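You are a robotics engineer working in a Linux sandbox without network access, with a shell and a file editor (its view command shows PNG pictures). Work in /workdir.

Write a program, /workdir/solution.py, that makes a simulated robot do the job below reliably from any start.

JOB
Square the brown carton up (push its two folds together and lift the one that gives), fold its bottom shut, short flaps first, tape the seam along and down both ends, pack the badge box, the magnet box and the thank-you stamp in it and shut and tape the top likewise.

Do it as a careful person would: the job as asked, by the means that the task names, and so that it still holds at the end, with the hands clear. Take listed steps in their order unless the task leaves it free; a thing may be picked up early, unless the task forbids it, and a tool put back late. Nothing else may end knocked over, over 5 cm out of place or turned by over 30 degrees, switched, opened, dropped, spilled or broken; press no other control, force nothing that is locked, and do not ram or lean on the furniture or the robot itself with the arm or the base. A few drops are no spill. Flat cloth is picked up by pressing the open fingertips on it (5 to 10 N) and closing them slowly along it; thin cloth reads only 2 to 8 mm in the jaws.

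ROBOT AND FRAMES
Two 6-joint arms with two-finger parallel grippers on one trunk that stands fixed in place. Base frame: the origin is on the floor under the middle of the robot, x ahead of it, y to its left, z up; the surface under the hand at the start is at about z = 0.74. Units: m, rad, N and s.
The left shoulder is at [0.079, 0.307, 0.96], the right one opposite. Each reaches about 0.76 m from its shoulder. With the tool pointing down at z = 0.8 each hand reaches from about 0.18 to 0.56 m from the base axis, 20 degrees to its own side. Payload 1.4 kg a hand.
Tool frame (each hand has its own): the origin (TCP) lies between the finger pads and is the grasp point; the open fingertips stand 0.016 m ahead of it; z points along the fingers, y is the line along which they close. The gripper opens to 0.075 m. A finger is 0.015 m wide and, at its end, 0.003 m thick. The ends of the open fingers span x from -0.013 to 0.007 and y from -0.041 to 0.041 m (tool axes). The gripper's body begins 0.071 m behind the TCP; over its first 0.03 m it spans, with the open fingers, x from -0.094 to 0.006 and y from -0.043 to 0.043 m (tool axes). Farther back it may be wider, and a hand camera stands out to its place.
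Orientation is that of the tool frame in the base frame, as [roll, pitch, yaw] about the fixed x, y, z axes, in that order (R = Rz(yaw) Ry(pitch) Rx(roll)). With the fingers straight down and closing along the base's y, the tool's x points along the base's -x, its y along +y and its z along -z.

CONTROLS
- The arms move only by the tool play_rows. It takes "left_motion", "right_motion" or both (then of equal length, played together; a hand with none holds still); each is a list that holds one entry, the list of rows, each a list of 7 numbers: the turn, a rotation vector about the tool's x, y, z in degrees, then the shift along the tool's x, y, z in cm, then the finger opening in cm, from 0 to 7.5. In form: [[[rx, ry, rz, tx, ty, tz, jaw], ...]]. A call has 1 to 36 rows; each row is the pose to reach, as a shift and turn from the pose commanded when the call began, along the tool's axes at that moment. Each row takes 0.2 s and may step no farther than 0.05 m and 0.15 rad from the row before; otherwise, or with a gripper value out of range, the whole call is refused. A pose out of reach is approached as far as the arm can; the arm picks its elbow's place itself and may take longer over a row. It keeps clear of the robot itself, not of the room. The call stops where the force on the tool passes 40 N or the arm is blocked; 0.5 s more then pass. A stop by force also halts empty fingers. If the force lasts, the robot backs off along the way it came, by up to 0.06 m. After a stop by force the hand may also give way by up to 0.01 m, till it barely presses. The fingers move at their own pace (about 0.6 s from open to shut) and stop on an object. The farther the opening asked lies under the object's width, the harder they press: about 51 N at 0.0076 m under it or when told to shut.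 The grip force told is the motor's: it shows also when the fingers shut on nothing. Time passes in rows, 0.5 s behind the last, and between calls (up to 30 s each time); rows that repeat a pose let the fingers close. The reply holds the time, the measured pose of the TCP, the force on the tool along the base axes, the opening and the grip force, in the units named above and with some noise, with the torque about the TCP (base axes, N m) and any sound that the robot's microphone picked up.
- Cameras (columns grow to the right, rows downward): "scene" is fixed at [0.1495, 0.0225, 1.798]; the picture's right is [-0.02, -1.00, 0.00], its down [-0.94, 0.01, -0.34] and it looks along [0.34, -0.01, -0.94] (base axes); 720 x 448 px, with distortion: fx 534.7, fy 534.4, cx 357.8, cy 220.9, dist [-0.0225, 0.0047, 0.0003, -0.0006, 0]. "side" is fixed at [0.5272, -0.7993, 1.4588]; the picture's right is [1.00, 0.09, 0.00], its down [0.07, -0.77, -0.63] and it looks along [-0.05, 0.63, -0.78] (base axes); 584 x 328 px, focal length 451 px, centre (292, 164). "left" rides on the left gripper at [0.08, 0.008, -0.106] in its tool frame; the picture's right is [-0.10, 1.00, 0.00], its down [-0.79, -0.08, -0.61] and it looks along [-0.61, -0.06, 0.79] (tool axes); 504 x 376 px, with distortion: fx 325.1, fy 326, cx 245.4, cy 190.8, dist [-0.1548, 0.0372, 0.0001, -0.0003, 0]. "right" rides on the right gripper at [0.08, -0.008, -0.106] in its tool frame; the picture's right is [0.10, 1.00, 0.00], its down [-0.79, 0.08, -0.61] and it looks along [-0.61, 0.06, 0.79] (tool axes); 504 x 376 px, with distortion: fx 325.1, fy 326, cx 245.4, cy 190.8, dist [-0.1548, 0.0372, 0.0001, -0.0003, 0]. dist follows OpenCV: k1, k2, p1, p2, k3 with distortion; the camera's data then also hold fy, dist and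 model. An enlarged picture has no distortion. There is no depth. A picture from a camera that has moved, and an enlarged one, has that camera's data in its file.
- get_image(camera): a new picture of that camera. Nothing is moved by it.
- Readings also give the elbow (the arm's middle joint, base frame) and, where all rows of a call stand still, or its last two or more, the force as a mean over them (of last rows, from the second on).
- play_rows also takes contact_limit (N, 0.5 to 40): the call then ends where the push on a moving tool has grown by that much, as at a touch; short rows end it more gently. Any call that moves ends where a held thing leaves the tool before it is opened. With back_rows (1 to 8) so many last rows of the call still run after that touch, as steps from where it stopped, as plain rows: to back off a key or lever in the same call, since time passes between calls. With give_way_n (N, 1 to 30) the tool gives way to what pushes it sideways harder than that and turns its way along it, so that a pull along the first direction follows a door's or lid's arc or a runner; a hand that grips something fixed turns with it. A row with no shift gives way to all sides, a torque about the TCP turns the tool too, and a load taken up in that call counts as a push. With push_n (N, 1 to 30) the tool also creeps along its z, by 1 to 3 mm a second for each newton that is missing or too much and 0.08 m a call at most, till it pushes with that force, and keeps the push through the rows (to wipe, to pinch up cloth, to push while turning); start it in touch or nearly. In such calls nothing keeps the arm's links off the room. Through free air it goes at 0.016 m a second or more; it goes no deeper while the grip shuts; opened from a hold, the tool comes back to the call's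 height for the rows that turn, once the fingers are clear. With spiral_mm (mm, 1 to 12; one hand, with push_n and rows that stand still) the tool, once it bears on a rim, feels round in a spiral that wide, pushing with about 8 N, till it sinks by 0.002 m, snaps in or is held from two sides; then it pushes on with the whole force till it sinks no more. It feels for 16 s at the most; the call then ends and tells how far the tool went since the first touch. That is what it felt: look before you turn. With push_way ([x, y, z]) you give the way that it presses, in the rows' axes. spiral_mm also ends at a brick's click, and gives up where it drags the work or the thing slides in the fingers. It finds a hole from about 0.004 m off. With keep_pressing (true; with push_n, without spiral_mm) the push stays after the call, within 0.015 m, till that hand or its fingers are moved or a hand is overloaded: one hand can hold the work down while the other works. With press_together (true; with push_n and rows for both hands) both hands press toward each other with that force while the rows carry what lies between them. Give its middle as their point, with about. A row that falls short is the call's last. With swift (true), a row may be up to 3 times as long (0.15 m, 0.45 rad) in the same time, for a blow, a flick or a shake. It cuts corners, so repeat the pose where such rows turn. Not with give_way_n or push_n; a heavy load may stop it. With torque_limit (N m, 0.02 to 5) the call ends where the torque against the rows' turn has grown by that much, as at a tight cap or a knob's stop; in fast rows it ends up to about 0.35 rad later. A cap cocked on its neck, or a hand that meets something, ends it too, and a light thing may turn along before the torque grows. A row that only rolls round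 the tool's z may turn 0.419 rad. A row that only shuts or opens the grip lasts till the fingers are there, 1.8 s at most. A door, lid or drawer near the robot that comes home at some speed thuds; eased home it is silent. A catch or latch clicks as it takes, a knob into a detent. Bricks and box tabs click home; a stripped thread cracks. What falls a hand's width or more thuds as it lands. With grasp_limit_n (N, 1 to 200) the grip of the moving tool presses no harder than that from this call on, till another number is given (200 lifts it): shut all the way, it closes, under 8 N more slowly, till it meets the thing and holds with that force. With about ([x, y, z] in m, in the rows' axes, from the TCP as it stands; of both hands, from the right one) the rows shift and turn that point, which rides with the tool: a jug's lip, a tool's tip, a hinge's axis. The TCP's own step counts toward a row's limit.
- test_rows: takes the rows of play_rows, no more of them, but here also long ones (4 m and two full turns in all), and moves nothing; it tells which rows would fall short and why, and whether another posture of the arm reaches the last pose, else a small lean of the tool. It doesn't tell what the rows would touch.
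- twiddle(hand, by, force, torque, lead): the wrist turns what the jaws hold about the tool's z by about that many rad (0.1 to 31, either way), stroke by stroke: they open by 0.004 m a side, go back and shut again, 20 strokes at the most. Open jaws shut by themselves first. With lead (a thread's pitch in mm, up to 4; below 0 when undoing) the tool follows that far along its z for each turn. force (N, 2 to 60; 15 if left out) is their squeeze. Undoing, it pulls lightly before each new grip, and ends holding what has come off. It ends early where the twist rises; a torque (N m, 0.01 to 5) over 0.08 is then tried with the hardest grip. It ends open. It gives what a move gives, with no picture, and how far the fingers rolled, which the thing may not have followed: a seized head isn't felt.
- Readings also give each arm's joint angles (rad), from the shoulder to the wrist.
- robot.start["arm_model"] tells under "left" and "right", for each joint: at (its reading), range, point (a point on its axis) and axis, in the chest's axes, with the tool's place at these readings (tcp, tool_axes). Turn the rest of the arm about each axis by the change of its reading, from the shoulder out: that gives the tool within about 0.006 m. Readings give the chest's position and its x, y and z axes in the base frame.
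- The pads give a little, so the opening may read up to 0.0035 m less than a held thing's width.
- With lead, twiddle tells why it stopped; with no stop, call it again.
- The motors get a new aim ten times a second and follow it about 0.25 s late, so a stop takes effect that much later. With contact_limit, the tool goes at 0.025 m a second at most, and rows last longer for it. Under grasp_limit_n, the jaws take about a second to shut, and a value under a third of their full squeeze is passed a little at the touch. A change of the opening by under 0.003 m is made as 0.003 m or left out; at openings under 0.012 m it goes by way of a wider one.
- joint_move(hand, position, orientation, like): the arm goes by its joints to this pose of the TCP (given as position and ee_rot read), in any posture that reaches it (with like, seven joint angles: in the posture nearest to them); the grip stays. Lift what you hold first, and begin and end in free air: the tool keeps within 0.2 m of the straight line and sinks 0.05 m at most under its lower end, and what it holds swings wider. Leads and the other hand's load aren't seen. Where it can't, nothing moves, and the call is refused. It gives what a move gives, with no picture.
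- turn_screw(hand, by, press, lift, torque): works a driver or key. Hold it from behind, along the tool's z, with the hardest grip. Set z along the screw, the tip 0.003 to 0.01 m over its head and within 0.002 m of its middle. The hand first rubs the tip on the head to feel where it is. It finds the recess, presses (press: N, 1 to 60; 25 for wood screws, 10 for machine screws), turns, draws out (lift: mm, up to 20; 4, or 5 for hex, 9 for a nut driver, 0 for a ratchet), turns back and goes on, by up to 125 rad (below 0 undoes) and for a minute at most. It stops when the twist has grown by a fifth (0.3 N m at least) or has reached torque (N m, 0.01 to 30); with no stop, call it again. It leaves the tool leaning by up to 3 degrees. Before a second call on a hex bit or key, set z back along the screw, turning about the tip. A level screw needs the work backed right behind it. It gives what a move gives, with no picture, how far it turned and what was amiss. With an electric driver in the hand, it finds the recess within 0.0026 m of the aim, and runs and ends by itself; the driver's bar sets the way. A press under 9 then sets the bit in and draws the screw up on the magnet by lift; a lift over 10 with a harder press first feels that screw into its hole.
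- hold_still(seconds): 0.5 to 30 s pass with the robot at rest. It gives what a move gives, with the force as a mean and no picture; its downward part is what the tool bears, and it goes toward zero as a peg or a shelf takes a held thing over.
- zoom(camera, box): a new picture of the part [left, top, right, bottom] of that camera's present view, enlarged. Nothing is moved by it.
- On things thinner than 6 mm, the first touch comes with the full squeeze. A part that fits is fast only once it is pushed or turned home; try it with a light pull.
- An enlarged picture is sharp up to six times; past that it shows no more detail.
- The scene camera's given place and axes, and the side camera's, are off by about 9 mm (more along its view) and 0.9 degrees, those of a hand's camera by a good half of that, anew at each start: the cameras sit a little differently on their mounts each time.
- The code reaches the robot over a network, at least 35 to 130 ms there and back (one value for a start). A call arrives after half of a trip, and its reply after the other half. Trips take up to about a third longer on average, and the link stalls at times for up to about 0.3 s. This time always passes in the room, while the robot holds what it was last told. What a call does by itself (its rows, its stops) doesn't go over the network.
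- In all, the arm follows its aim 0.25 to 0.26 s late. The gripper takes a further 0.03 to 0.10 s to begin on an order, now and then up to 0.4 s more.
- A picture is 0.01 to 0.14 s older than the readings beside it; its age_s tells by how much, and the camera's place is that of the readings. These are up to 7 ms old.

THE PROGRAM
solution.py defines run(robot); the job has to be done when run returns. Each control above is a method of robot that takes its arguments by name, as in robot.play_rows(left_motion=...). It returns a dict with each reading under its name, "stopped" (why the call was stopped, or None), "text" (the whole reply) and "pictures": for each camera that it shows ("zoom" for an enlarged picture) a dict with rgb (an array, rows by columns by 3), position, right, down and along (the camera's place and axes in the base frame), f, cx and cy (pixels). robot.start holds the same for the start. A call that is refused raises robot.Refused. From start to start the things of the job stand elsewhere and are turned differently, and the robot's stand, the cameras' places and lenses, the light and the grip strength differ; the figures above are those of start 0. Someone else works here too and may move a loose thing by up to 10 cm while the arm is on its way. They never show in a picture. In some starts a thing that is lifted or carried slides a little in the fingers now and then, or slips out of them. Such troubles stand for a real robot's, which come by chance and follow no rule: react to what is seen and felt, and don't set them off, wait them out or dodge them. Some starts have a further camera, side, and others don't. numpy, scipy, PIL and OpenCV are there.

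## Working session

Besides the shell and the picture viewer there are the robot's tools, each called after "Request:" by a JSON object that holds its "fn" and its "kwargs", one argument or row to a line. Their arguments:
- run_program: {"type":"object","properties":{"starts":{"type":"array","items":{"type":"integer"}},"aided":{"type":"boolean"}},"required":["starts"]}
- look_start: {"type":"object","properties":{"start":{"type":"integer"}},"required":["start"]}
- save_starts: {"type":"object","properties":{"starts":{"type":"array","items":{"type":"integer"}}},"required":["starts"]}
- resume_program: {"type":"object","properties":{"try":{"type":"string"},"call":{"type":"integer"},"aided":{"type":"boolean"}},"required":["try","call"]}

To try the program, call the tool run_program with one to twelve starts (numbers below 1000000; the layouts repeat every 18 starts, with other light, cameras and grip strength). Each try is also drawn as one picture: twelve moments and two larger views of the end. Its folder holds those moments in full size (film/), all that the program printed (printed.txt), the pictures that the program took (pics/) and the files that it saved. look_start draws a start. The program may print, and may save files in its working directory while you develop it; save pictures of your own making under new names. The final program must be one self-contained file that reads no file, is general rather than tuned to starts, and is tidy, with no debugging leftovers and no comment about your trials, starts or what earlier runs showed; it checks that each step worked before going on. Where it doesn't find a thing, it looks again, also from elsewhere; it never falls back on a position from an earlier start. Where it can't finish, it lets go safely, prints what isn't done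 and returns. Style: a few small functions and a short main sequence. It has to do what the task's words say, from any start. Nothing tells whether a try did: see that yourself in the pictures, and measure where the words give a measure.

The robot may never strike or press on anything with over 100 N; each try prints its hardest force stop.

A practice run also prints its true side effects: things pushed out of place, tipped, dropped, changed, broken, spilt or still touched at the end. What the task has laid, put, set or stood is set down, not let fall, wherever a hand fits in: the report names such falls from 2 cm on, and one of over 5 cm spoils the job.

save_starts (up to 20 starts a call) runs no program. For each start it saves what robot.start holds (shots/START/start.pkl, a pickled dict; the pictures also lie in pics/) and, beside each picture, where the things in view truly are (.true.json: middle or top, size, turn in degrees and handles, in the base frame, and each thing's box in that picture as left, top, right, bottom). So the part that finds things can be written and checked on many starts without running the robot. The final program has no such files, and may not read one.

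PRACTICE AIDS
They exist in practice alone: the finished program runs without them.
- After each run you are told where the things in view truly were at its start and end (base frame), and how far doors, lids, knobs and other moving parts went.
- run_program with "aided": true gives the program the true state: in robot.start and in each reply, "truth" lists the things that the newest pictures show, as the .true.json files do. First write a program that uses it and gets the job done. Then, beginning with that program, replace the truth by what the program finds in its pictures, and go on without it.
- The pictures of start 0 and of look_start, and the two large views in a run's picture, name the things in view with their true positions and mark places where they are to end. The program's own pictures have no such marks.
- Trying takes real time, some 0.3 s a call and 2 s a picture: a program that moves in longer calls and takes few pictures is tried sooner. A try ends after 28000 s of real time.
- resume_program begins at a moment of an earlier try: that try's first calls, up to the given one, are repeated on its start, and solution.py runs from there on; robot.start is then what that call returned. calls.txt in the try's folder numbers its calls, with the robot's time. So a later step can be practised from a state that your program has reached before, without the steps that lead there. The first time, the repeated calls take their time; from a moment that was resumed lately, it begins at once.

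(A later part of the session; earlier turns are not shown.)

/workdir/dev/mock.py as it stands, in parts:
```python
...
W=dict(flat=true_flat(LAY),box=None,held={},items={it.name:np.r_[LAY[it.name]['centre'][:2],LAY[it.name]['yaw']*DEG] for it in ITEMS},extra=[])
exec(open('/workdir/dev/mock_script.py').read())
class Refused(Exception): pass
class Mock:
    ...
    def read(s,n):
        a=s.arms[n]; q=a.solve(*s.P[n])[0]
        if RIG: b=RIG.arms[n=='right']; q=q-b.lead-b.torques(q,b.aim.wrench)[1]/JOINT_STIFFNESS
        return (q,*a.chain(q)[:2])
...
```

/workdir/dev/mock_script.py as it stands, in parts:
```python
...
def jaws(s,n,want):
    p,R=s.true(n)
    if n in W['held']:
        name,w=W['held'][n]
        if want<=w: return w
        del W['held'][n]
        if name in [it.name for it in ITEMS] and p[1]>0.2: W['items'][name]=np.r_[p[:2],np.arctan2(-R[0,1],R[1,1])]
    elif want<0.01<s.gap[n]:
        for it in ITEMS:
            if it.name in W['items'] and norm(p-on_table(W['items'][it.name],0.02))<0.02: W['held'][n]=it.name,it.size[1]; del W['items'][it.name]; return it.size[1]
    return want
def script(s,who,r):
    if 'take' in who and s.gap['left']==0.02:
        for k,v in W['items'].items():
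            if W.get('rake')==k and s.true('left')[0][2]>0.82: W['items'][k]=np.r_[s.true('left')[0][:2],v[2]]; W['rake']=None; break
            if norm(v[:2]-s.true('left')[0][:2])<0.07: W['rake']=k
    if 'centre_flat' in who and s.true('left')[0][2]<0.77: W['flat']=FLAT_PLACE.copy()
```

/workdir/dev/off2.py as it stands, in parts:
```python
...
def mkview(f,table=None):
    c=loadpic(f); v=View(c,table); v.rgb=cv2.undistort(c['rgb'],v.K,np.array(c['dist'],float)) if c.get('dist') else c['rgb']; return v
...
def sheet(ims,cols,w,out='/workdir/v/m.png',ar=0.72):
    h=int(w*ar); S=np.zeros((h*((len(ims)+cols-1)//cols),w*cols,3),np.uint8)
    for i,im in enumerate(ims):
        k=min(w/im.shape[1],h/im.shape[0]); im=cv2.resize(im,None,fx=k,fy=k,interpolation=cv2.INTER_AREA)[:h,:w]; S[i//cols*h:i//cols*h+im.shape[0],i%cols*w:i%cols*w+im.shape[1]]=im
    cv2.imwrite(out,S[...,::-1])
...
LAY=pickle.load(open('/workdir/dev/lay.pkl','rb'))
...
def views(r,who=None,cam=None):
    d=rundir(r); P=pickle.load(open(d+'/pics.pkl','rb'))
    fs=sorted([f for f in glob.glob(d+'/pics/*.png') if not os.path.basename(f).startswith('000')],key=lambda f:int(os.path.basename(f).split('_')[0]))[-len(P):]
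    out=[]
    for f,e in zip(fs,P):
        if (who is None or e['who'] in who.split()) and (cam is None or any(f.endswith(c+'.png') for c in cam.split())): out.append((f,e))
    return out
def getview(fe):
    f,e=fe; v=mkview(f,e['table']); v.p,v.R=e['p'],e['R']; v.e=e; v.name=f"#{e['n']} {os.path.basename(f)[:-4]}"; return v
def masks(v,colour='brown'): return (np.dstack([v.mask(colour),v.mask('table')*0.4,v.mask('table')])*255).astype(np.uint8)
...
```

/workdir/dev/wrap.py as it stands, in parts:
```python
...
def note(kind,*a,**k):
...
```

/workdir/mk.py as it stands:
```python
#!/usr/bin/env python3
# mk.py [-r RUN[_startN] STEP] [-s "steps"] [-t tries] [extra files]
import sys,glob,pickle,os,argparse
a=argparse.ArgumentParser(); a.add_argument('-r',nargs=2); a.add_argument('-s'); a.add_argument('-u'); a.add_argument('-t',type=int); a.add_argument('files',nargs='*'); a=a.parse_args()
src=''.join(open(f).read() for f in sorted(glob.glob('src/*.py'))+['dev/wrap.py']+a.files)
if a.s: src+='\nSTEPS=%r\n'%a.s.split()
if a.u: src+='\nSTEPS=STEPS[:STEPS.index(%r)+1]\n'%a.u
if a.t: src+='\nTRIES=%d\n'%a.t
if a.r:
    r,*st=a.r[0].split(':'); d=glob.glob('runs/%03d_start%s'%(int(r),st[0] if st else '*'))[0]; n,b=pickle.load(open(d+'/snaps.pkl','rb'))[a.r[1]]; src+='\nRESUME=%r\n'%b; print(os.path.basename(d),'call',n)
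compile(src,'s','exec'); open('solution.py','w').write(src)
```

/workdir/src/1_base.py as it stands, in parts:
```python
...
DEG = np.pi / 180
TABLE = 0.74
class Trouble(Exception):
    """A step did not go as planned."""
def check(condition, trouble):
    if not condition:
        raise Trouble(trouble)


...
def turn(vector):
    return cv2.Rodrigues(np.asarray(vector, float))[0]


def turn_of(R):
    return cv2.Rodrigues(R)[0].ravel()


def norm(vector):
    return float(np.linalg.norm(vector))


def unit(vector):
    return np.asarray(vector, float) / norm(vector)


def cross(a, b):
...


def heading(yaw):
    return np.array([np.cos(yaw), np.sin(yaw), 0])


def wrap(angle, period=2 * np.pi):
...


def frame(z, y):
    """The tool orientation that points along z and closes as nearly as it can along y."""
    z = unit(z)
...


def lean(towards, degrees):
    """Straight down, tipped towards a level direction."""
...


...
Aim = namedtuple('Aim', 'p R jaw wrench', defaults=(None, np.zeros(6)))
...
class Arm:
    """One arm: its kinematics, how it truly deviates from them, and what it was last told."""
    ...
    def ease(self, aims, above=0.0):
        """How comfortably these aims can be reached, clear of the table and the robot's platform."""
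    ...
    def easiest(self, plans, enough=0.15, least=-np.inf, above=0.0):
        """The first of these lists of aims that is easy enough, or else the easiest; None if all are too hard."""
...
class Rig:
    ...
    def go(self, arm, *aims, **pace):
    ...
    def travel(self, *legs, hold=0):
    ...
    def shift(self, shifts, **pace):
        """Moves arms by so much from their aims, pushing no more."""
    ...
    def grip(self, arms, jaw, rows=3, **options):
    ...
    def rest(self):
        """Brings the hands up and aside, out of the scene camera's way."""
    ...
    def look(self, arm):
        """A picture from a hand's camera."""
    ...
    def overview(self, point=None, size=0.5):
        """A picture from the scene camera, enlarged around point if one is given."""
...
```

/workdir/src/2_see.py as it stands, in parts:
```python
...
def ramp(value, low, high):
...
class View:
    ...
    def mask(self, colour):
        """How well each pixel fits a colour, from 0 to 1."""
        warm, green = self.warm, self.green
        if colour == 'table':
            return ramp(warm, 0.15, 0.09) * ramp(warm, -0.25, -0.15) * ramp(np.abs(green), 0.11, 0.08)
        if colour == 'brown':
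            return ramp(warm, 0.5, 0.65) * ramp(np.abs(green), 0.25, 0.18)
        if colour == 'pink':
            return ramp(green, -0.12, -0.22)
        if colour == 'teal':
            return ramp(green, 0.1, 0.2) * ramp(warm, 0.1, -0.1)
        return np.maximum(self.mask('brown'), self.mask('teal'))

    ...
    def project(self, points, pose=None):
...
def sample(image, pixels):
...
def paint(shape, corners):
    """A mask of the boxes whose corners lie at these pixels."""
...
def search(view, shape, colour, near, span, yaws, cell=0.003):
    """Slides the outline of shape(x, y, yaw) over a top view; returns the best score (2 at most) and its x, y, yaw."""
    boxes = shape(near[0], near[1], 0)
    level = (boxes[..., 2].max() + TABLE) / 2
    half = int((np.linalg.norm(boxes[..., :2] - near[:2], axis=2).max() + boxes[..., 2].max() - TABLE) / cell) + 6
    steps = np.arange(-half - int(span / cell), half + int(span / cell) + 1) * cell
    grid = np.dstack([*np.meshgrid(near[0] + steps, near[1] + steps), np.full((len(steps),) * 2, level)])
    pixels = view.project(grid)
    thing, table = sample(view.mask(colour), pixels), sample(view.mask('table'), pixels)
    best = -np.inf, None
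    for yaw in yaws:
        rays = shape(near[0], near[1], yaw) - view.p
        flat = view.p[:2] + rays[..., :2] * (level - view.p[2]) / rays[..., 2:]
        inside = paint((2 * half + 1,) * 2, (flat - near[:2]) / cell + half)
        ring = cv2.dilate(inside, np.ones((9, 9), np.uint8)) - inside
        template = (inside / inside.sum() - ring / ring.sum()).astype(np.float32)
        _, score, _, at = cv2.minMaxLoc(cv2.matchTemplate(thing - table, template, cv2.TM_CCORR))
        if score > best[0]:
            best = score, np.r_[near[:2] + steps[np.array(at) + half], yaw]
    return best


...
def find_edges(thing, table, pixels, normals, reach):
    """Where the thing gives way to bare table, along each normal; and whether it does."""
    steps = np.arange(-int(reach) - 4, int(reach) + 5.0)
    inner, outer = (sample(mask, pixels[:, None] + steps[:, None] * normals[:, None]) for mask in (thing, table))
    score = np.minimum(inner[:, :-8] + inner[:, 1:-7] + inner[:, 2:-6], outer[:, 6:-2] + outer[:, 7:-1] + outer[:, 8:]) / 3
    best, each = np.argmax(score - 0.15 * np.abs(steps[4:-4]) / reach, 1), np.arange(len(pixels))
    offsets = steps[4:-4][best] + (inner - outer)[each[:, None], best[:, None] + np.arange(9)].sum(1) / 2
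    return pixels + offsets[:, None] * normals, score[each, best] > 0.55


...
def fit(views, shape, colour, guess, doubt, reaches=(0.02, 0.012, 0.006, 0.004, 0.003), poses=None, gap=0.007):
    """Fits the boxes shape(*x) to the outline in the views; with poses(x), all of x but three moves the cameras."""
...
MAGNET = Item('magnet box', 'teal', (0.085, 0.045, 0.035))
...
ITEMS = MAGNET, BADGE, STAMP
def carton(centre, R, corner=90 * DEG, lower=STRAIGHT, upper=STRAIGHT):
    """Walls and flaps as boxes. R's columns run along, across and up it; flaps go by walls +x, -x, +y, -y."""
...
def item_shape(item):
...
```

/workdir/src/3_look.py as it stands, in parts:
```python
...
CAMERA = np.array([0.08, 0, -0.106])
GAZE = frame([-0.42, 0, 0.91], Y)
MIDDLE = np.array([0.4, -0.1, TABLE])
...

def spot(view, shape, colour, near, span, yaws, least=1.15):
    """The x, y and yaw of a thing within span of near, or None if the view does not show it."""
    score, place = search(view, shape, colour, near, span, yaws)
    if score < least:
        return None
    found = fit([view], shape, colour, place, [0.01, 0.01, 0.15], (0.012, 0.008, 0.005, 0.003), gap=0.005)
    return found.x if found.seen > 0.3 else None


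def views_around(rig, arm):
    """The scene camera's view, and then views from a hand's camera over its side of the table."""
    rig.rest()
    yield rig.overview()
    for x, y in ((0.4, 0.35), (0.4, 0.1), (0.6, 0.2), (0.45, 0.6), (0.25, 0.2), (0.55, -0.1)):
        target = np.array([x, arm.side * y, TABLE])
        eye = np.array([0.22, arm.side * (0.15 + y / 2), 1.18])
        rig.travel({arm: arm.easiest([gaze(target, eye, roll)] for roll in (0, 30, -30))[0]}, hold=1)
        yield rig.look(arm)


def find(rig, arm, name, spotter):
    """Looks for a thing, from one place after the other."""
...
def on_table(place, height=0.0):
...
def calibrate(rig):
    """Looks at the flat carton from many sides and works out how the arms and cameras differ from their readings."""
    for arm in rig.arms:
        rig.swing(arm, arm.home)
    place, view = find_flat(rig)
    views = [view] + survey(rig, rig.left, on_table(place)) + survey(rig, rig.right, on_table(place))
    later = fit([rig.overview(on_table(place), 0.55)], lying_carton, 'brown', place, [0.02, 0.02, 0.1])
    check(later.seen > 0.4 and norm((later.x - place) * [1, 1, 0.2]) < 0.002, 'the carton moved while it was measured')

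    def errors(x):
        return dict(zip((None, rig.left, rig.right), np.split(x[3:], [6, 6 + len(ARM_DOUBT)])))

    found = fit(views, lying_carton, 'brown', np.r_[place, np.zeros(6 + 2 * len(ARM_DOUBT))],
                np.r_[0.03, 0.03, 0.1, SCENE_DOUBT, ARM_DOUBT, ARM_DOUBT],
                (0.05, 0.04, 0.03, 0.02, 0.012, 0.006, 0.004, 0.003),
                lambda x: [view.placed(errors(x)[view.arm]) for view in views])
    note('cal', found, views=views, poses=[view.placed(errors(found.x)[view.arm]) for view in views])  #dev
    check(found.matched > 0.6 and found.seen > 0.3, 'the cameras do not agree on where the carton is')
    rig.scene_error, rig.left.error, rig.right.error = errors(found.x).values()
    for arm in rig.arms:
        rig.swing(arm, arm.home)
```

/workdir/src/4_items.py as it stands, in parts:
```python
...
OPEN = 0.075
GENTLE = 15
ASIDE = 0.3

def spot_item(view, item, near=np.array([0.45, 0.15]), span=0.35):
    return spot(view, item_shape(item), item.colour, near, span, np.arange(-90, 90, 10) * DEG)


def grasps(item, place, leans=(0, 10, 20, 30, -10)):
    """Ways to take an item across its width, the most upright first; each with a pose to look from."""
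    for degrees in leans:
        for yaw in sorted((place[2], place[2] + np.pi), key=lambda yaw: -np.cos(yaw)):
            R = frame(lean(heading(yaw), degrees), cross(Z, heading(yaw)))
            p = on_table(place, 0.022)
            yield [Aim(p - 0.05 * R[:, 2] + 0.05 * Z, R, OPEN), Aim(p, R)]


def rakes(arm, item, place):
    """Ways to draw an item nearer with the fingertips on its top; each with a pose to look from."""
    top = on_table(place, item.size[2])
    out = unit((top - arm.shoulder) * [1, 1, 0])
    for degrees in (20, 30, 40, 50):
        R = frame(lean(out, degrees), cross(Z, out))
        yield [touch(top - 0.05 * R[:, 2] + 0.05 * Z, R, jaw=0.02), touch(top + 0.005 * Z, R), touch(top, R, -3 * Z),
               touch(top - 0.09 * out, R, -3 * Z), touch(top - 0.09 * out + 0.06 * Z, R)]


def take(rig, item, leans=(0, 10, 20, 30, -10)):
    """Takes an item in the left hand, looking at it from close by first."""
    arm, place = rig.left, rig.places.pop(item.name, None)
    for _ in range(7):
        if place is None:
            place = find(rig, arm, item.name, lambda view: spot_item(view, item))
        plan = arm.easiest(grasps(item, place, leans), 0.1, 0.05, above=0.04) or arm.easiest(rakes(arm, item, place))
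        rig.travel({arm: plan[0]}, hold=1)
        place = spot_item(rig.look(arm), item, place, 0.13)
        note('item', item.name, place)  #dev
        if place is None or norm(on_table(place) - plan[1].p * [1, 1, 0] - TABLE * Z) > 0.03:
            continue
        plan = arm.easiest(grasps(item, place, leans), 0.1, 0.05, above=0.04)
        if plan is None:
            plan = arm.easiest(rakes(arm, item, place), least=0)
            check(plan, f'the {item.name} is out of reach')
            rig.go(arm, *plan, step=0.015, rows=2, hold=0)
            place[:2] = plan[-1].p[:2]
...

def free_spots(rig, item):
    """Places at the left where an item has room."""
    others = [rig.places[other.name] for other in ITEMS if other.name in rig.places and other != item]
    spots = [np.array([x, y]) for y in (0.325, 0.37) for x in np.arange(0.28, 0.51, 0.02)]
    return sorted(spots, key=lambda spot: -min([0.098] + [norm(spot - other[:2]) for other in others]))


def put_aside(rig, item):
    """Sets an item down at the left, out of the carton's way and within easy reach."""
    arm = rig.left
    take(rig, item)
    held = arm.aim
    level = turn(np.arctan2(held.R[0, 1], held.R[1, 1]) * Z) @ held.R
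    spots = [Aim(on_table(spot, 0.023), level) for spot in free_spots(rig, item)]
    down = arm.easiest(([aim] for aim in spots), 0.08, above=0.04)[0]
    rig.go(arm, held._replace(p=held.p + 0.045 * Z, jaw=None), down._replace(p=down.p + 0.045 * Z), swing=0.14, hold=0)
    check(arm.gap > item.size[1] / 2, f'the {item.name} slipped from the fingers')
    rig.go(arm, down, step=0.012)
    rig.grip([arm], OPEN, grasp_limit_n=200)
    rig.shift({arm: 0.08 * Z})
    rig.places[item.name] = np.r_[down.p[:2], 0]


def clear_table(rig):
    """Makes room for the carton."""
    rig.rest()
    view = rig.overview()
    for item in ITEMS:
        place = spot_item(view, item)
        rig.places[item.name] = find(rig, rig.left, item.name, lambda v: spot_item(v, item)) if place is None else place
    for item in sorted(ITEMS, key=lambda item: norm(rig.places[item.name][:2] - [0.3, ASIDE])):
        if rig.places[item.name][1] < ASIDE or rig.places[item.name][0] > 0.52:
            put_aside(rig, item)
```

View /workdir/v/m.png

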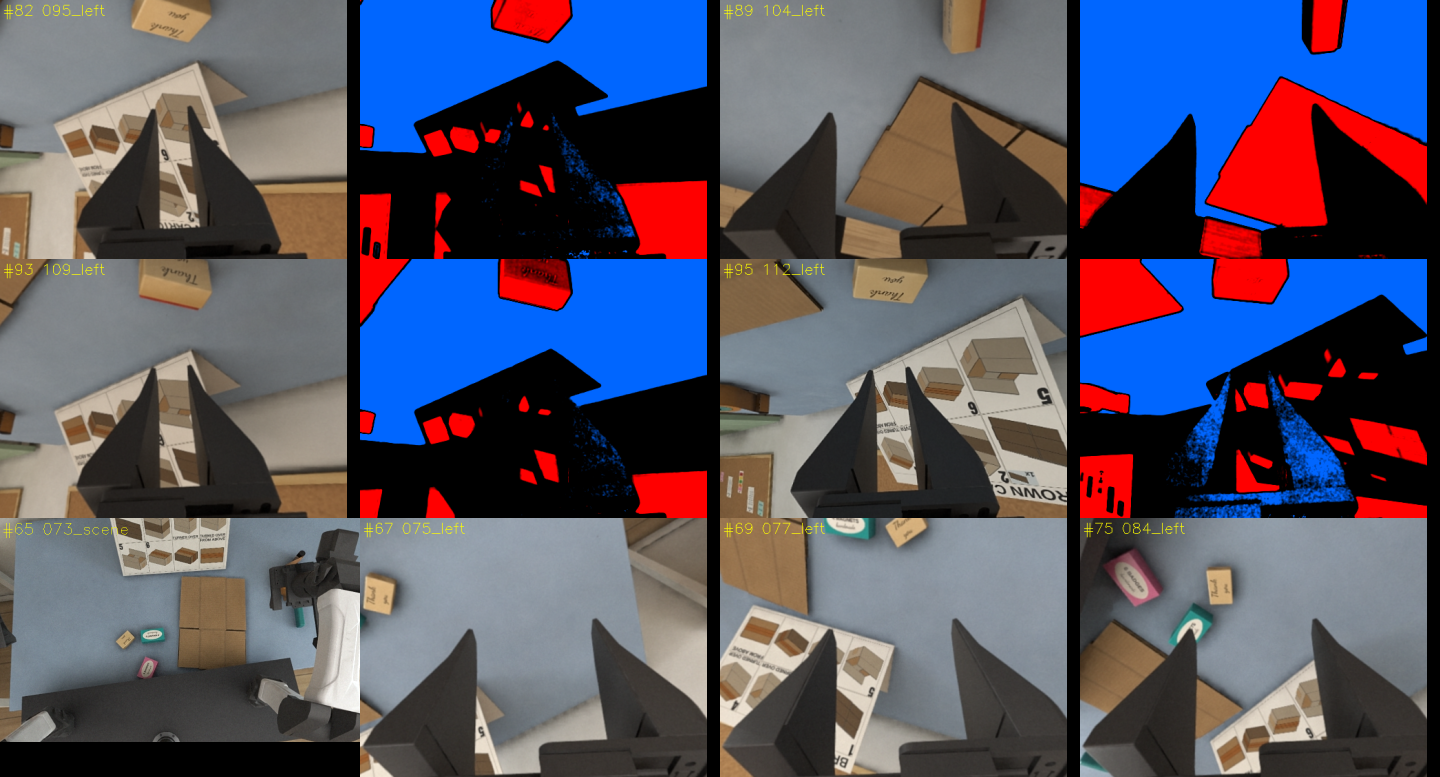

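```bash
cd /workdir; cat > /tmp/a.py <<'E'
exec(open('dev/off2.py').read())
def stats(v,it,c,yaw):
    sc,x=search(v,item_shape(it),it.colour,np.array(c[:2]),0.04,[yaw*DEG]); m=paint(v.warm.shape,v.project(item_shape(it)(*x)))>0
    if m.sum()<100: return None
    return f"{sc:.2f} w{np.percentile(v.warm[m],[15,50,85]).round(2)} g{np.percentile(v.green[m],[15,50,85]).round(2)}"
for s in(0,2,6,7,12,14,17):
    v=mkview(f'shots/{s}/pics/000_scene.png'); print(s,*[stats(v,it,LAY[s][it.name]['centre'],LAY[s][it.name]['yaw']) for it in ITEMS],sep=' | ')
for r,n in(('54:17',75),('54:17',65),('54:1',67),('54:1',74),('54:5',67),('54:5',74)):
    for fe in views(r):
        if abs(fe[1]['n']-n)<=(r!='54:17'): v=getview(fe); T=LAY[int(r[3:])]; print(r,v.name,*[stats(v,it,T[it.name]['centre'],T[it.name]['yaw']) for it in ITEMS],sep=' | ')
E
python3 /tmp/a.py 2>&1 | sed 's/  */ /g'
```

```text
0 | 1.48 w[-0.86 -0.33 0.31] g[0.01 0.26 0.54] | 1.35 w[0.3 0.37 0.5 ] g[-0.38 -0.2 0.01] | 1.59 w[0.42 0.64 0.67] g[0.03 0.06 0.07]
2 | 1.48 w[-0.76 -0.27 0.3 ] g[0.01 0.22 0.49] | 1.34 w[0.32 0.41 0.56] g[-0.41 -0.24 0.01] | 1.02 w[0.23 0.4 0.61] g[-0. 0.02 0.05]
6 | 1.41 w[-0.66 -0.21 0.28] g[0.01 0.2 0.44] | 1.39 w[0.3 0.38 0.51] g[-0.38 -0.22 0.01] | 1.56 w[0.44 0.66 0.7 ] g[0.02 0.06 0.08]
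7 | 1.43 w[-0.62 -0.17 0.27] g[0.01 0.17 0.42] | 1.45 w[0.24 0.32 0.48] g[-0.38 -0.22 0.02] | 1.51 w[0.43 0.61 0.64] g[0.03 0.06 0.07]
12 | 1.38 w[-0.61 -0.16 0.22] g[0.01 0.16 0.42] | 1.41 w[0.24 0.31 0.44] g[-0.32 -0.18 0.01] | 1.45 w[0.45 0.61 0.64] g[0.04 0.07 0.08]
14 | 1.39 w[-0.65 -0.21 0.3 ] g[0.01 0.19 0.45] | 1.39 w[0.3 0.37 0.49] g[-0.38 -0.21 0.01] | 1.54 w[0.4 0.66 0.71] g[0.02 0.07 0.08]
17 | 0.85 w[-0.66 0.18 0.28] g[0. 0.03 0.44] | 0.94 w[0.29 0.37 0.54] g[-0.35 -0.07 0.01] | 1.45 w[0.46 0.65 0.69] g[0.03 0.07 0.08]
54:17 | #75 084_left | 1.27 w[-0.79 -0.2 0.26] g[-0.01 0.17 0.5 ] | 1.21 w[0.3 0.46 0.55] g[-0.42 -0.27 0.01] | 1.60 w[0.48 0.64 0.65] g[0.04 0.07 0.07]
54:17 | #65 073_scene | 1.47 w[-0.77 -0.27 0.29] g[0.01 0.23 0.51] | 1.11 w[0.33 0.39 0.55] g[-0.37 -0.14 0.01] | 1.59 w[0.49 0.66 0.69] g[0.04 0.07 0.08]
54:1 | #66 074_left | 1.31 w[-1.13 -0.22 0.27] g[0.02 0.19 0.69] | 0.19 w[-0.02 -0.01 -0. ] g[-0. 0. 0.01] | 0.26 w[0.01 0.02 0.03] g[-0. -0. 0.]
54:1 | #74 085_left | 0.37 w[-0.01 0.24 0.29] g[-0.01 -0. 0.01] | 1.41 w[0.28 0.33 0.52] g[-0.44 -0.15 0.02] | 0.02 w[0.23 0.25 0.27] g[-0.01 -0. 0.01]
54:5 | #66 075_left | 1.31 w[-1.22 -0.34 0.31] g[0.01 0.27 0.74] | 1.52 w[0.33 0.48 0.57] g[-0.44 -0.37 0.01] | 1.13 w[0.24 0.68 0.73] g[-0.01 0.07 0.08]
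54:5 | #74 086_left | 0.17 w[-0.01 -0. -0. ] g[-0. -0. 0.] | 1.20 w[0.33 0.48 0.57] g[-0.45 -0.38 0.01] | 1.31 w[0.54 0.7 0.75] g[0.01 0.07 0.08]
```

```bash
cd /workdir; python3 - <<'E'
s=open('src/2_see.py').read()
s=s.replace('''    thing, table = sample(view.mask(colour), pixels), sample(view.mask('table'), pixels)
''','''    table = sample(view.mask('table'), pixels)
    thing = cv2.morphologyEx(sample(view.mask(colour), pixels), cv2.MORPH_CLOSE, np.ones((13, 13))) * (1 - table)
''')
a=s.index('    steps = np.arange(-int(reach) - 4'); b=s.index('Fit = ')
s=s[:a]+'''    steps = np.arange(-int(reach) - 5, int(reach) + 6.0)
    inner, outer = (sample(mask, pixels[:, None] + steps[:, None] * normals[:, None]) for mask in (thing, table))
    inner, outer = (np.lib.stride_tricks.sliding_window_view(line, 11, 1) for line in (inner, outer))
    score = np.minimum(inner[..., :4].mean(2), outer[..., 7:].mean(2))
    best, each = np.argmax(score - 0.15 * np.abs(steps[5:-5]) / reach, 1), np.arange(len(pixels))
    offsets = steps[5:-5][best] + (inner - outer)[each, best].sum(1) / 2
    return pixels + offsets[:, None] * normals, score[each, best] > 0.5


'''+s[b:]
s=s.replace("return ramp(green, -0.12, -0.22)","return ramp(green, -0.1, -0.18)").replace("ramp(green, 0.1, 0.2) * ramp(warm, 0.1, -0.1)","ramp(green, 0.09, 0.16) * ramp(warm, 0.15, 0)").replace("ramp(warm, 0.5, 0.65) * ramp","ramp(warm, 0.42, 0.56) * ramp")
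open('src/2_see.py','w').write(s)
E
cat > /tmp/a.py <<'E'
exec(open('dev/off2.py').read())
def stats(v,it,c,yaw,g=None):
    sc,x=search(v,item_shape(it),it.colour,np.array([0.45,0.15]),0.35,np.arange(-90,90,10)*DEG); F=fit([v],item_shape(it),it.colour,x,[.01,.01,.15],(0.012,0.008,0.005,0.003),gap=0.005)
    return f"{sc:.2f} s{F.seen:.2f} "+(f"{wrap(F.x[2]/DEG-yaw,180):.0f}" if norm(F.x[:2]-c[:2])<0.04 else 'WRONG')
for s in range(0,18,2):
    v=mkview(f'shots/{s}/pics/000_scene.png'); print(s,*[stats(v,it,LAY[s][it.name]['centre'],LAY[s][it.name]['yaw']) for it in ITEMS],sep=' | ')
for r,n in(('54:17',75),('54:17',65),('54:1',67),('54:1',74),('54:5',67),('54:5',74),('54:5',95)):
    for fe in views(r):
        if abs(fe[1]['n']-n)<=(r!='54:17'): v=getview(fe); T=LAY[int(r[3:])]; print(r,v.name,*[stats(v,it,T[it.name]['centre'],T[it.name]['yaw']) for it in ITEMS],sep=' | ')
v=getview([fe for fe in views('54:17') if fe[1]['n']==75][0]); sheet([v.rgb[:220,:300],masks(v,'pink')[:220,:300]],2,500)
E
python3 /tmp/a.py 2>&1 | sed 's/  */ /g'
```

```text
0 | 1.72 s0.58 1 | 1.82 s0.55 3 | 1.67 s0.92 -0
2 | 1.80 s0.95 -1 | 1.73 s0.50 1 | 1.51 s0.68 1
4 | 0.74 s0.00 WRONG | 1.75 s0.48 -1 | 1.07 s0.26 WRONG
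6 | 1.77 s0.65 -5 | 1.76 s0.53 -1 | 1.65 s0.70 -1
8 | 1.35 s0.48 -0 | 0.65 s0.00 WRONG | 1.06 s0.48 -1
10 | 1.55 s0.52 -0 | 1.74 s0.60 0 | 1.69 s0.92 1
12 | 1.81 s0.76 2 | 1.76 s0.53 3 | 1.67 s0.82 0
14 | 1.81 s0.64 -2 | 1.73 s0.55 5 | 1.63 s0.92 0
16 | 1.69 s0.88 -3 | 1.77 s0.66 -3 | 1.64 s0.96 -2
54:17 | #75 084_left | 1.27 s0.83 -2 | 1.29 s0.53 -4 | 1.55 s0.96 -1
54:17 | #65 073_scene | 1.72 s0.67 -2 | 1.45 s0.50 -1 | 1.61 s0.88 -1
54:1 | #66 074_left | 1.39 s1.00 0 | 0.74 s0.00 WRONG | 0.73 s0.00 WRONG
54:1 | #74 085_left | 0.58 s0.00 WRONG | 1.31 s1.00 0 | 0.90 s0.00 WRONG
54:5 | #66 075_left | 1.26 s1.00 0 | 1.40 s1.00 -0 | 1.20 s0.34 -88
54:5 | #74 086_left | 0.64 s0.00 WRONG | 1.36 s1.00 1 | 1.41 s0.43 -89
54:5 | #95 112_left | 0.52 s0.00 WRONG | 0.52 s0.00 WRONG | 1.31 s0.97 5
```

```bash
cd /workdir; python3 - <<'E'
s=open('src/3_look.py').read()
s=s.replace('''def spot(view, shape, colour, near, span, yaws, least=1.15):''','''def spot(view, shape, colour, near, span, yaws, least=1.15, seen=0.3):''').replace("found.seen > 0.3 else None","found.seen > seen else None")
s=s.replace('''    for x, y in ((0.4, 0.35), (0.4, 0.1), (0.6, 0.2), (0.45, 0.6), (0.25, 0.2), (0.55, -0.1)):
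        target = np.array([x, arm.side * y, TABLE])
        eye = np.array([0.22, arm.side * (0.15 + y / 2), 1.18])
''','''    for x, y in ((0.4, 0.4), (0.35, 0.1), (0.6, 0.2), (0.45, 0.6), (0.22, 0.1), (0.55, -0.1)):
        target = np.array([x, arm.side * y, TABLE])
        eye = np.array([0.25, arm.side * (0.12 + 0.6 * y), 1.18])
''').replace("GAZE = frame([-0.42, 0, 0.91], Y)","GAZE = frame([-0.42, 0, 0.91], Y)")
open('src/3_look.py','w').write(s)
s=open('src/4_items.py').read()
a=s.index('def spot_item'); b=s.index('def free_spots')
s=s[:a]+'''def spot_item(view, item, near=np.array([0.45, 0.15]), span=0.35):
    return spot(view, item_shape(item), item.colour, near, span, np.arange(-90, 90, 10) * DEG,
                seen=0.55 if span < 0.2 else 0.3)


def find_item(rig, item):
    return find(rig, rig.left, item.name, lambda view: spot_item(view, item))


def grasps(place, ways):
    """For each lean, sideways lean and twist in ways: a pose to look from, and the grasp of an item."""
    for forward, sideways, twist in ways:
        for yaw in sorted((place[2], place[2] + np.pi), key=lambda yaw: -np.cos(yaw)):
            along = heading(yaw + twist * DEG)
            R = turn(sideways * DEG * along) @ frame(lean(along, forward), cross(Z, along))
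            p = on_table(place, 0.023 + 0.0004 * abs(sideways))
            yield [Aim(p - R @ [-0.025, 0, 0.1], R, OPEN), Aim(p, R)]


def plan_grasp(arm, item, place, leans):
    """A square grasp if there is one within reach, or else any that will draw the item nearer."""
    square = arm.easiest(grasps(place, [(lean, 0, 0) for lean in leans]), 0.1, 0.05, above=0.04)
    if square:
        return square, True
    twists = (0, 20, -20, 90) if item.size[0] < 0.065 else (0, 20, -20)
    ways = sorted(((forward, sideways, twist) for forward in range(0, 50, 10) for sideways in (0, 15, -15)
                   for twist in twists), key=lambda way: way[0] + 2 * abs(way[1]) + 2 * abs(wrap(way[2], 90)))
    plan = arm.easiest(grasps(place, ways), 0.1, -0.02, above=0.015)
    check(plan, f'the {item.name} is out of reach')
    return plan, False


def take(rig, item, leans=(0, 10, 20, 30, -10)):
    """Takes an item in the left hand, looking at it from close by first."""
    arm, place = rig.left, rig.places.pop(item.name, None)
    for _ in range(7):
        place = find_item(rig, item) if place is None else place
        rig.travel({arm: plan_grasp(arm, item, place, leans)[0][0]}, hold=1)
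        place = spot_item(rig.look(arm), item, place, 0.13)
        note('item', item.name, place)  #dev
        if place is None:
            continue
        (above, grasp), square = plan_grasp(arm, item, place, leans)
        if norm(above.p - arm.aim.p) > 0.03:
            continue
        rig.go(arm, grasp._replace(p=grasp.p + 0.04 * Z), grasp, step=0.02)
        rig.grip([arm], 0, rows=5, grasp_limit_n=GENTLE)
        check(0.018 < arm.gap < 0.07, f'the {item.name} is not in the fingers')
        if square:
            return
        nearer = 0.11 * unit((arm.shoulder - grasp.p) * [1, 1, 0])
        rig.go(arm, *(grasp._replace(p=grasp.p + by) for by in (0.008 * Z, nearer + 0.008 * Z, nearer)), step=0.02)
        let_go(rig, OPEN)
        place = place + nearer
    raise Trouble(f'the {item.name} could not be taken')


def let_go(rig, jaw):
    rig.grip([rig.left], jaw, grasp_limit_n=200)
    rig.shift({rig.left: 0.08 * Z})


'''+s[b:]
s=s.replace('''    rig.grip([arm], OPEN, grasp_limit_n=200)
    rig.shift({arm: 0.08 * Z})
''','''    let_go(rig, OPEN)
''').replace("find(rig, rig.left, item.name, lambda v: spot_item(v, item)) if place is None","find_item(rig, item) if place is None").replace("on_table(spot, 0.023)","on_table(spot, 0.024)")
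open('src/4_items.py','w').write(s)
s=open('dev/mock_script.py').read()
a=s.index("    if 'take' in who"); b=s.index("    if 'centre_flat'")
s=s[:a]+s[b:]
s=s.replace("and p[1]>0.2:","and p[2]<0.78 and p[1]>-0.03:").replace("return it.size[1]","return it.size[1]")
open('dev/mock_script.py','w').write(s)
E
cat > /tmp/a.py <<'E'
exec(open('dev/off2.py').read())
arm=Arm('left',1); rng=np.random.default_rng(0)
for s,T in LAY.items():
    for it in ITEMS:
        pl=np.r_[T[it.name]['centre'][:2],T[it.name]['yaw']*DEG]
        try: g,sq=plan_grasp(arm,it,pl,(0,10,20,30,-10))
        except Trouble: print(s,it.name,pl,'NO'); continue
        if not sq: print(s,it.name,pl,g[1].R[:,2],g[1].R[:,1],round(arm.ease(g),2))
for x,y in((0.6,-0.05),(0.6,-0.1),(0.7,0.06),(0.2,0.0),(0.19,0.1),(0.19,0.28),(0.22,-0.1)):
    o=''
    for yaw in range(0,180,15):
        try: o+='Sf'[not plan_grasp(arm,MAGNET,np.array([x,y,yaw*DEG]),(0,10,20,30,-10))[1]]
        except Trouble: o+='-'
    print(x,y,o)
E
python3 /tmp/a.py;./mk.py;  python3 dev/mock.py 1
```

```text
0 magnet box [ 0.606 -0.003  1.047] [ 0.62   0.261 -0.74 ] [-0.621  0.74  -0.259] 0.1
1 thank-you stamp [ 0.578 -0.041 -2.688] [ 0.282 -0.578 -0.766] [ 0.899  0.438 -0.   ] 0.32
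5 thank-you stamp [ 0.595 -0.097 -2.601] [ 0.501 -0.449 -0.74 ] [0.828 0.497 0.259] 0.05
11 thank-you stamp [0.556 0.092 1.152] [ 0.312 -0.139 -0.94 ] [ 0.407  0.914 -0.   ] 0.7
14 thank-you stamp [ 0.701  0.06  -3.107] NO
0.6 -0.05 ffff-fffffff
0.6 -0.1 ------------
0.7 0.06 ------------
0.2 0.0 SSSfffffffSS
0.19 0.1 SSfffff--ffS
0.19 0.28 SSff-ff--ffS
0.22 -0.1 SSSSffffffSS
== calibrate #0 0s 
== clear_table #63 46s 
== centre_flat #97 103s 
== end #107 120s 
pics 32 tight: {}
```

```bash
cd /workdir; python3 - <<'E'
s=open('src/4_items.py').read()
a=s.index('def plan_grasp')
s=s[:a]+'''def plan_grasp(rig, item, place, upright):
    """The arm and its aims for taking an item: squarely with the left hand if it can, else in any way that holds."""
    ways = [(forward, 0, 0) for forward in ((0,) if upright else (0, 10, 20, 30, -10))]
    plan = rig.left.easiest(grasps(place, ways), 0.1, 0.04, above=0.04)
    if plan:
        return rig.left, plan
    twists = (0, 20, -20, 90) if item.size[0] < 0.065 else (0, 20, -20)
    ways = sorted(((forward, sideways, twist) for forward in range(0, 60, 10) for sideways in (0, 15, -15)
                   for twist in twists), key=lambda way: way[0] + 2 * abs(way[1]) + 2 * abs(wrap(way[2], 90)))
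    for least in (0.05, -0.02):
        for arm in rig.arms:
            plan = arm.easiest(grasps(place, ways), 0.1, least, above=0.005)
            if plan:
                return arm, plan
    raise Trouble(f'the {item.name} is out of reach')


def take(rig, item, upright=False):
    """Takes an item, looking at it from close by first; returns the arm that holds it and where it lies."""
    place = rig.places.pop(item.name, None)
    for _ in range(5):
        place = find_item(rig, item) if place is None else place
        arm, (above, _) = plan_grasp(rig, item, place, upright)
        rig.travel({**{other: other.home for other in rig.arms}, arm: above}, hold=1)
        place = spot_item(rig.look(arm), item, place, 0.13)
        note('item', item.name, place)  #dev
        if place is None:
            continue
        arm, (above, grasp) = plan_grasp(rig, item, place, upright)
        if norm(above.p - arm.aim.p) < 0.04:
            rig.go(arm, grasp._replace(p=grasp.p + 0.04 * Z, jaw=OPEN), grasp, step=0.02)
            rig.grip([arm], 0, rows=5, grasp_limit_n=GENTLE)
            check(0.018 < arm.gap < 0.07, f'the {item.name} is not in the fingers')
            return arm, place
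    raise Trouble(f'the {item.name} could not be taken')


def let_go(rig, arm, jaw):
    rig.grip([arm], jaw, grasp_limit_n=200)
    rig.shift({arm: 0.08 * Z})


def free_spots(rig):
    """Places with room for an item, those well to the left first."""
    others = [rig.places[item.name][:2] for item in ITEMS if item.name in rig.places]
    x, y, yaw = rig.places['carton']
    spots = [np.array([x, y]) for y in (0.325, 0.37, 0.25, 0.18, 0.11, 0.04, -0.02) for x in np.arange(0.28, 0.53, 0.02)]
    return [spot for spot in spots if all(norm(spot - other) > 0.098 for other in others)
            and (np.abs((spot - [x, y]) @ turn(yaw * Z)[:2, :2]) > [0.185, 0.24]).any()]


def set_aside(rig, item, arm, place):
    """Sets the item in the hand down as far out of the carton's way as the arm can."""
    held, yaw = arm.aim, wrap(place[2], np.pi)
    down, = arm.easiest(([Aim(on_table(spot, held.p[2] - TABLE + 0.002), turn(by * Z) @ held.R)]
                         for spot in free_spots(rig) for by in (-yaw, np.pi - yaw, -yaw / 2)), 0.05, above=0.005)
    rig.go(arm, Aim(held.p + 0.045 * Z, held.R), Aim(down.p + 0.045 * Z, down.R), swing=0.14, hold=0)
    check(arm.gap > 0.018, f'the {item.name} slipped from the fingers')
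    rig.go(arm, down, step=0.012)
    let_go(rig, arm, OPEN)
    rig.places[item.name] = np.r_[down.p[:2], yaw + turn_of(down.R @ held.R.T)[2]]


def clear_table(rig):
    """Makes room for the carton."""
    rig.rest()
    view = rig.overview()
    for item in ITEMS:
        place = spot_item(view, item)
        rig.places[item.name] = find_item(rig, item) if place is None else place
    for item in sorted(ITEMS, key=lambda item: norm(rig.places[item.name][:2] - [0.3, ASIDE])):
        for _ in range(3):
            x, y, _ = rig.places[item.name]
            if y < ASIDE or not 0.27 < x < 0.53:
                set_aside(rig, item, *take(rig, item))

'''
open('src/4_items.py','w').write(s)
s=open('src/3_look.py').read()
s=s.replace('''errors(found.x).values()
''','''errors(found.x).values()
    rig.places['carton'] = found.x[:3]
''')
open('src/3_look.py','w').write(s)
E
cat > /tmp/a.py <<'E'
exec(open('dev/off2.py').read())
class rig: left=Arm('left',1); right=Arm('right',-1); arms=left,right
for x,y in((0.6,-0.05),(0.6,-0.1),(0.7,0.06),(0.65,0.1),(0.2,0.0),(0.19,0.1),(0.19,0.28),(0.22,-0.1)):
    o=''
    for yaw in range(0,180,15):
        try: o+=plan_grasp(rig,MAGNET,np.array([x,y,yaw*DEG]),False)[0].name[0]
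        except Trouble: o+='-'
    print(x,y,o)
E
python3 /tmp/a.py;./mk.py;  for s in 0 5 14 17 2; do python3 dev/mock.py $s | tail -3; done
```

```text
0.6 -0.05 llllrlllllll
0.6 -0.1 lllrrlllllll
0.7 0.06 lll----lllll
0.65 0.1 llllllllllll
0.2 0.0 lllllllrrrll
0.19 0.1 lllllllrrrrl
0.19 0.28 llll-llrrrrl
0.22 -0.1 llllllllllll
== centre_flat #91 99s 
== end #101 117s 
pics 31 tight: {('take', 'left'): np.float64(0.02), ('set_aside', 'left'): np.float64(0.01), ('centre_flat', 'left'): np.float64(0.0)}
== centre_flat #88 91s 
== end #98 112s 
pics 30 tight: {('let_go', 'left'): np.float64(0.0), ('rest', 'left'): np.float64(0.0), ('centre_flat', 'left'): np.float64(0.0)}
== centre_flat #88 88s 
== end #98 106s 
pics 30 tight: {('centre_flat', 'left'): np.float64(0.0)}
== centre_flat #88 87s 
== end #98 105s 
pics 30 tight: {('centre_flat', 'right'): np.float64(-0.0)}
== centre_flat #88 84s 
== end #98 100s 
pics 30 tight: {}
```

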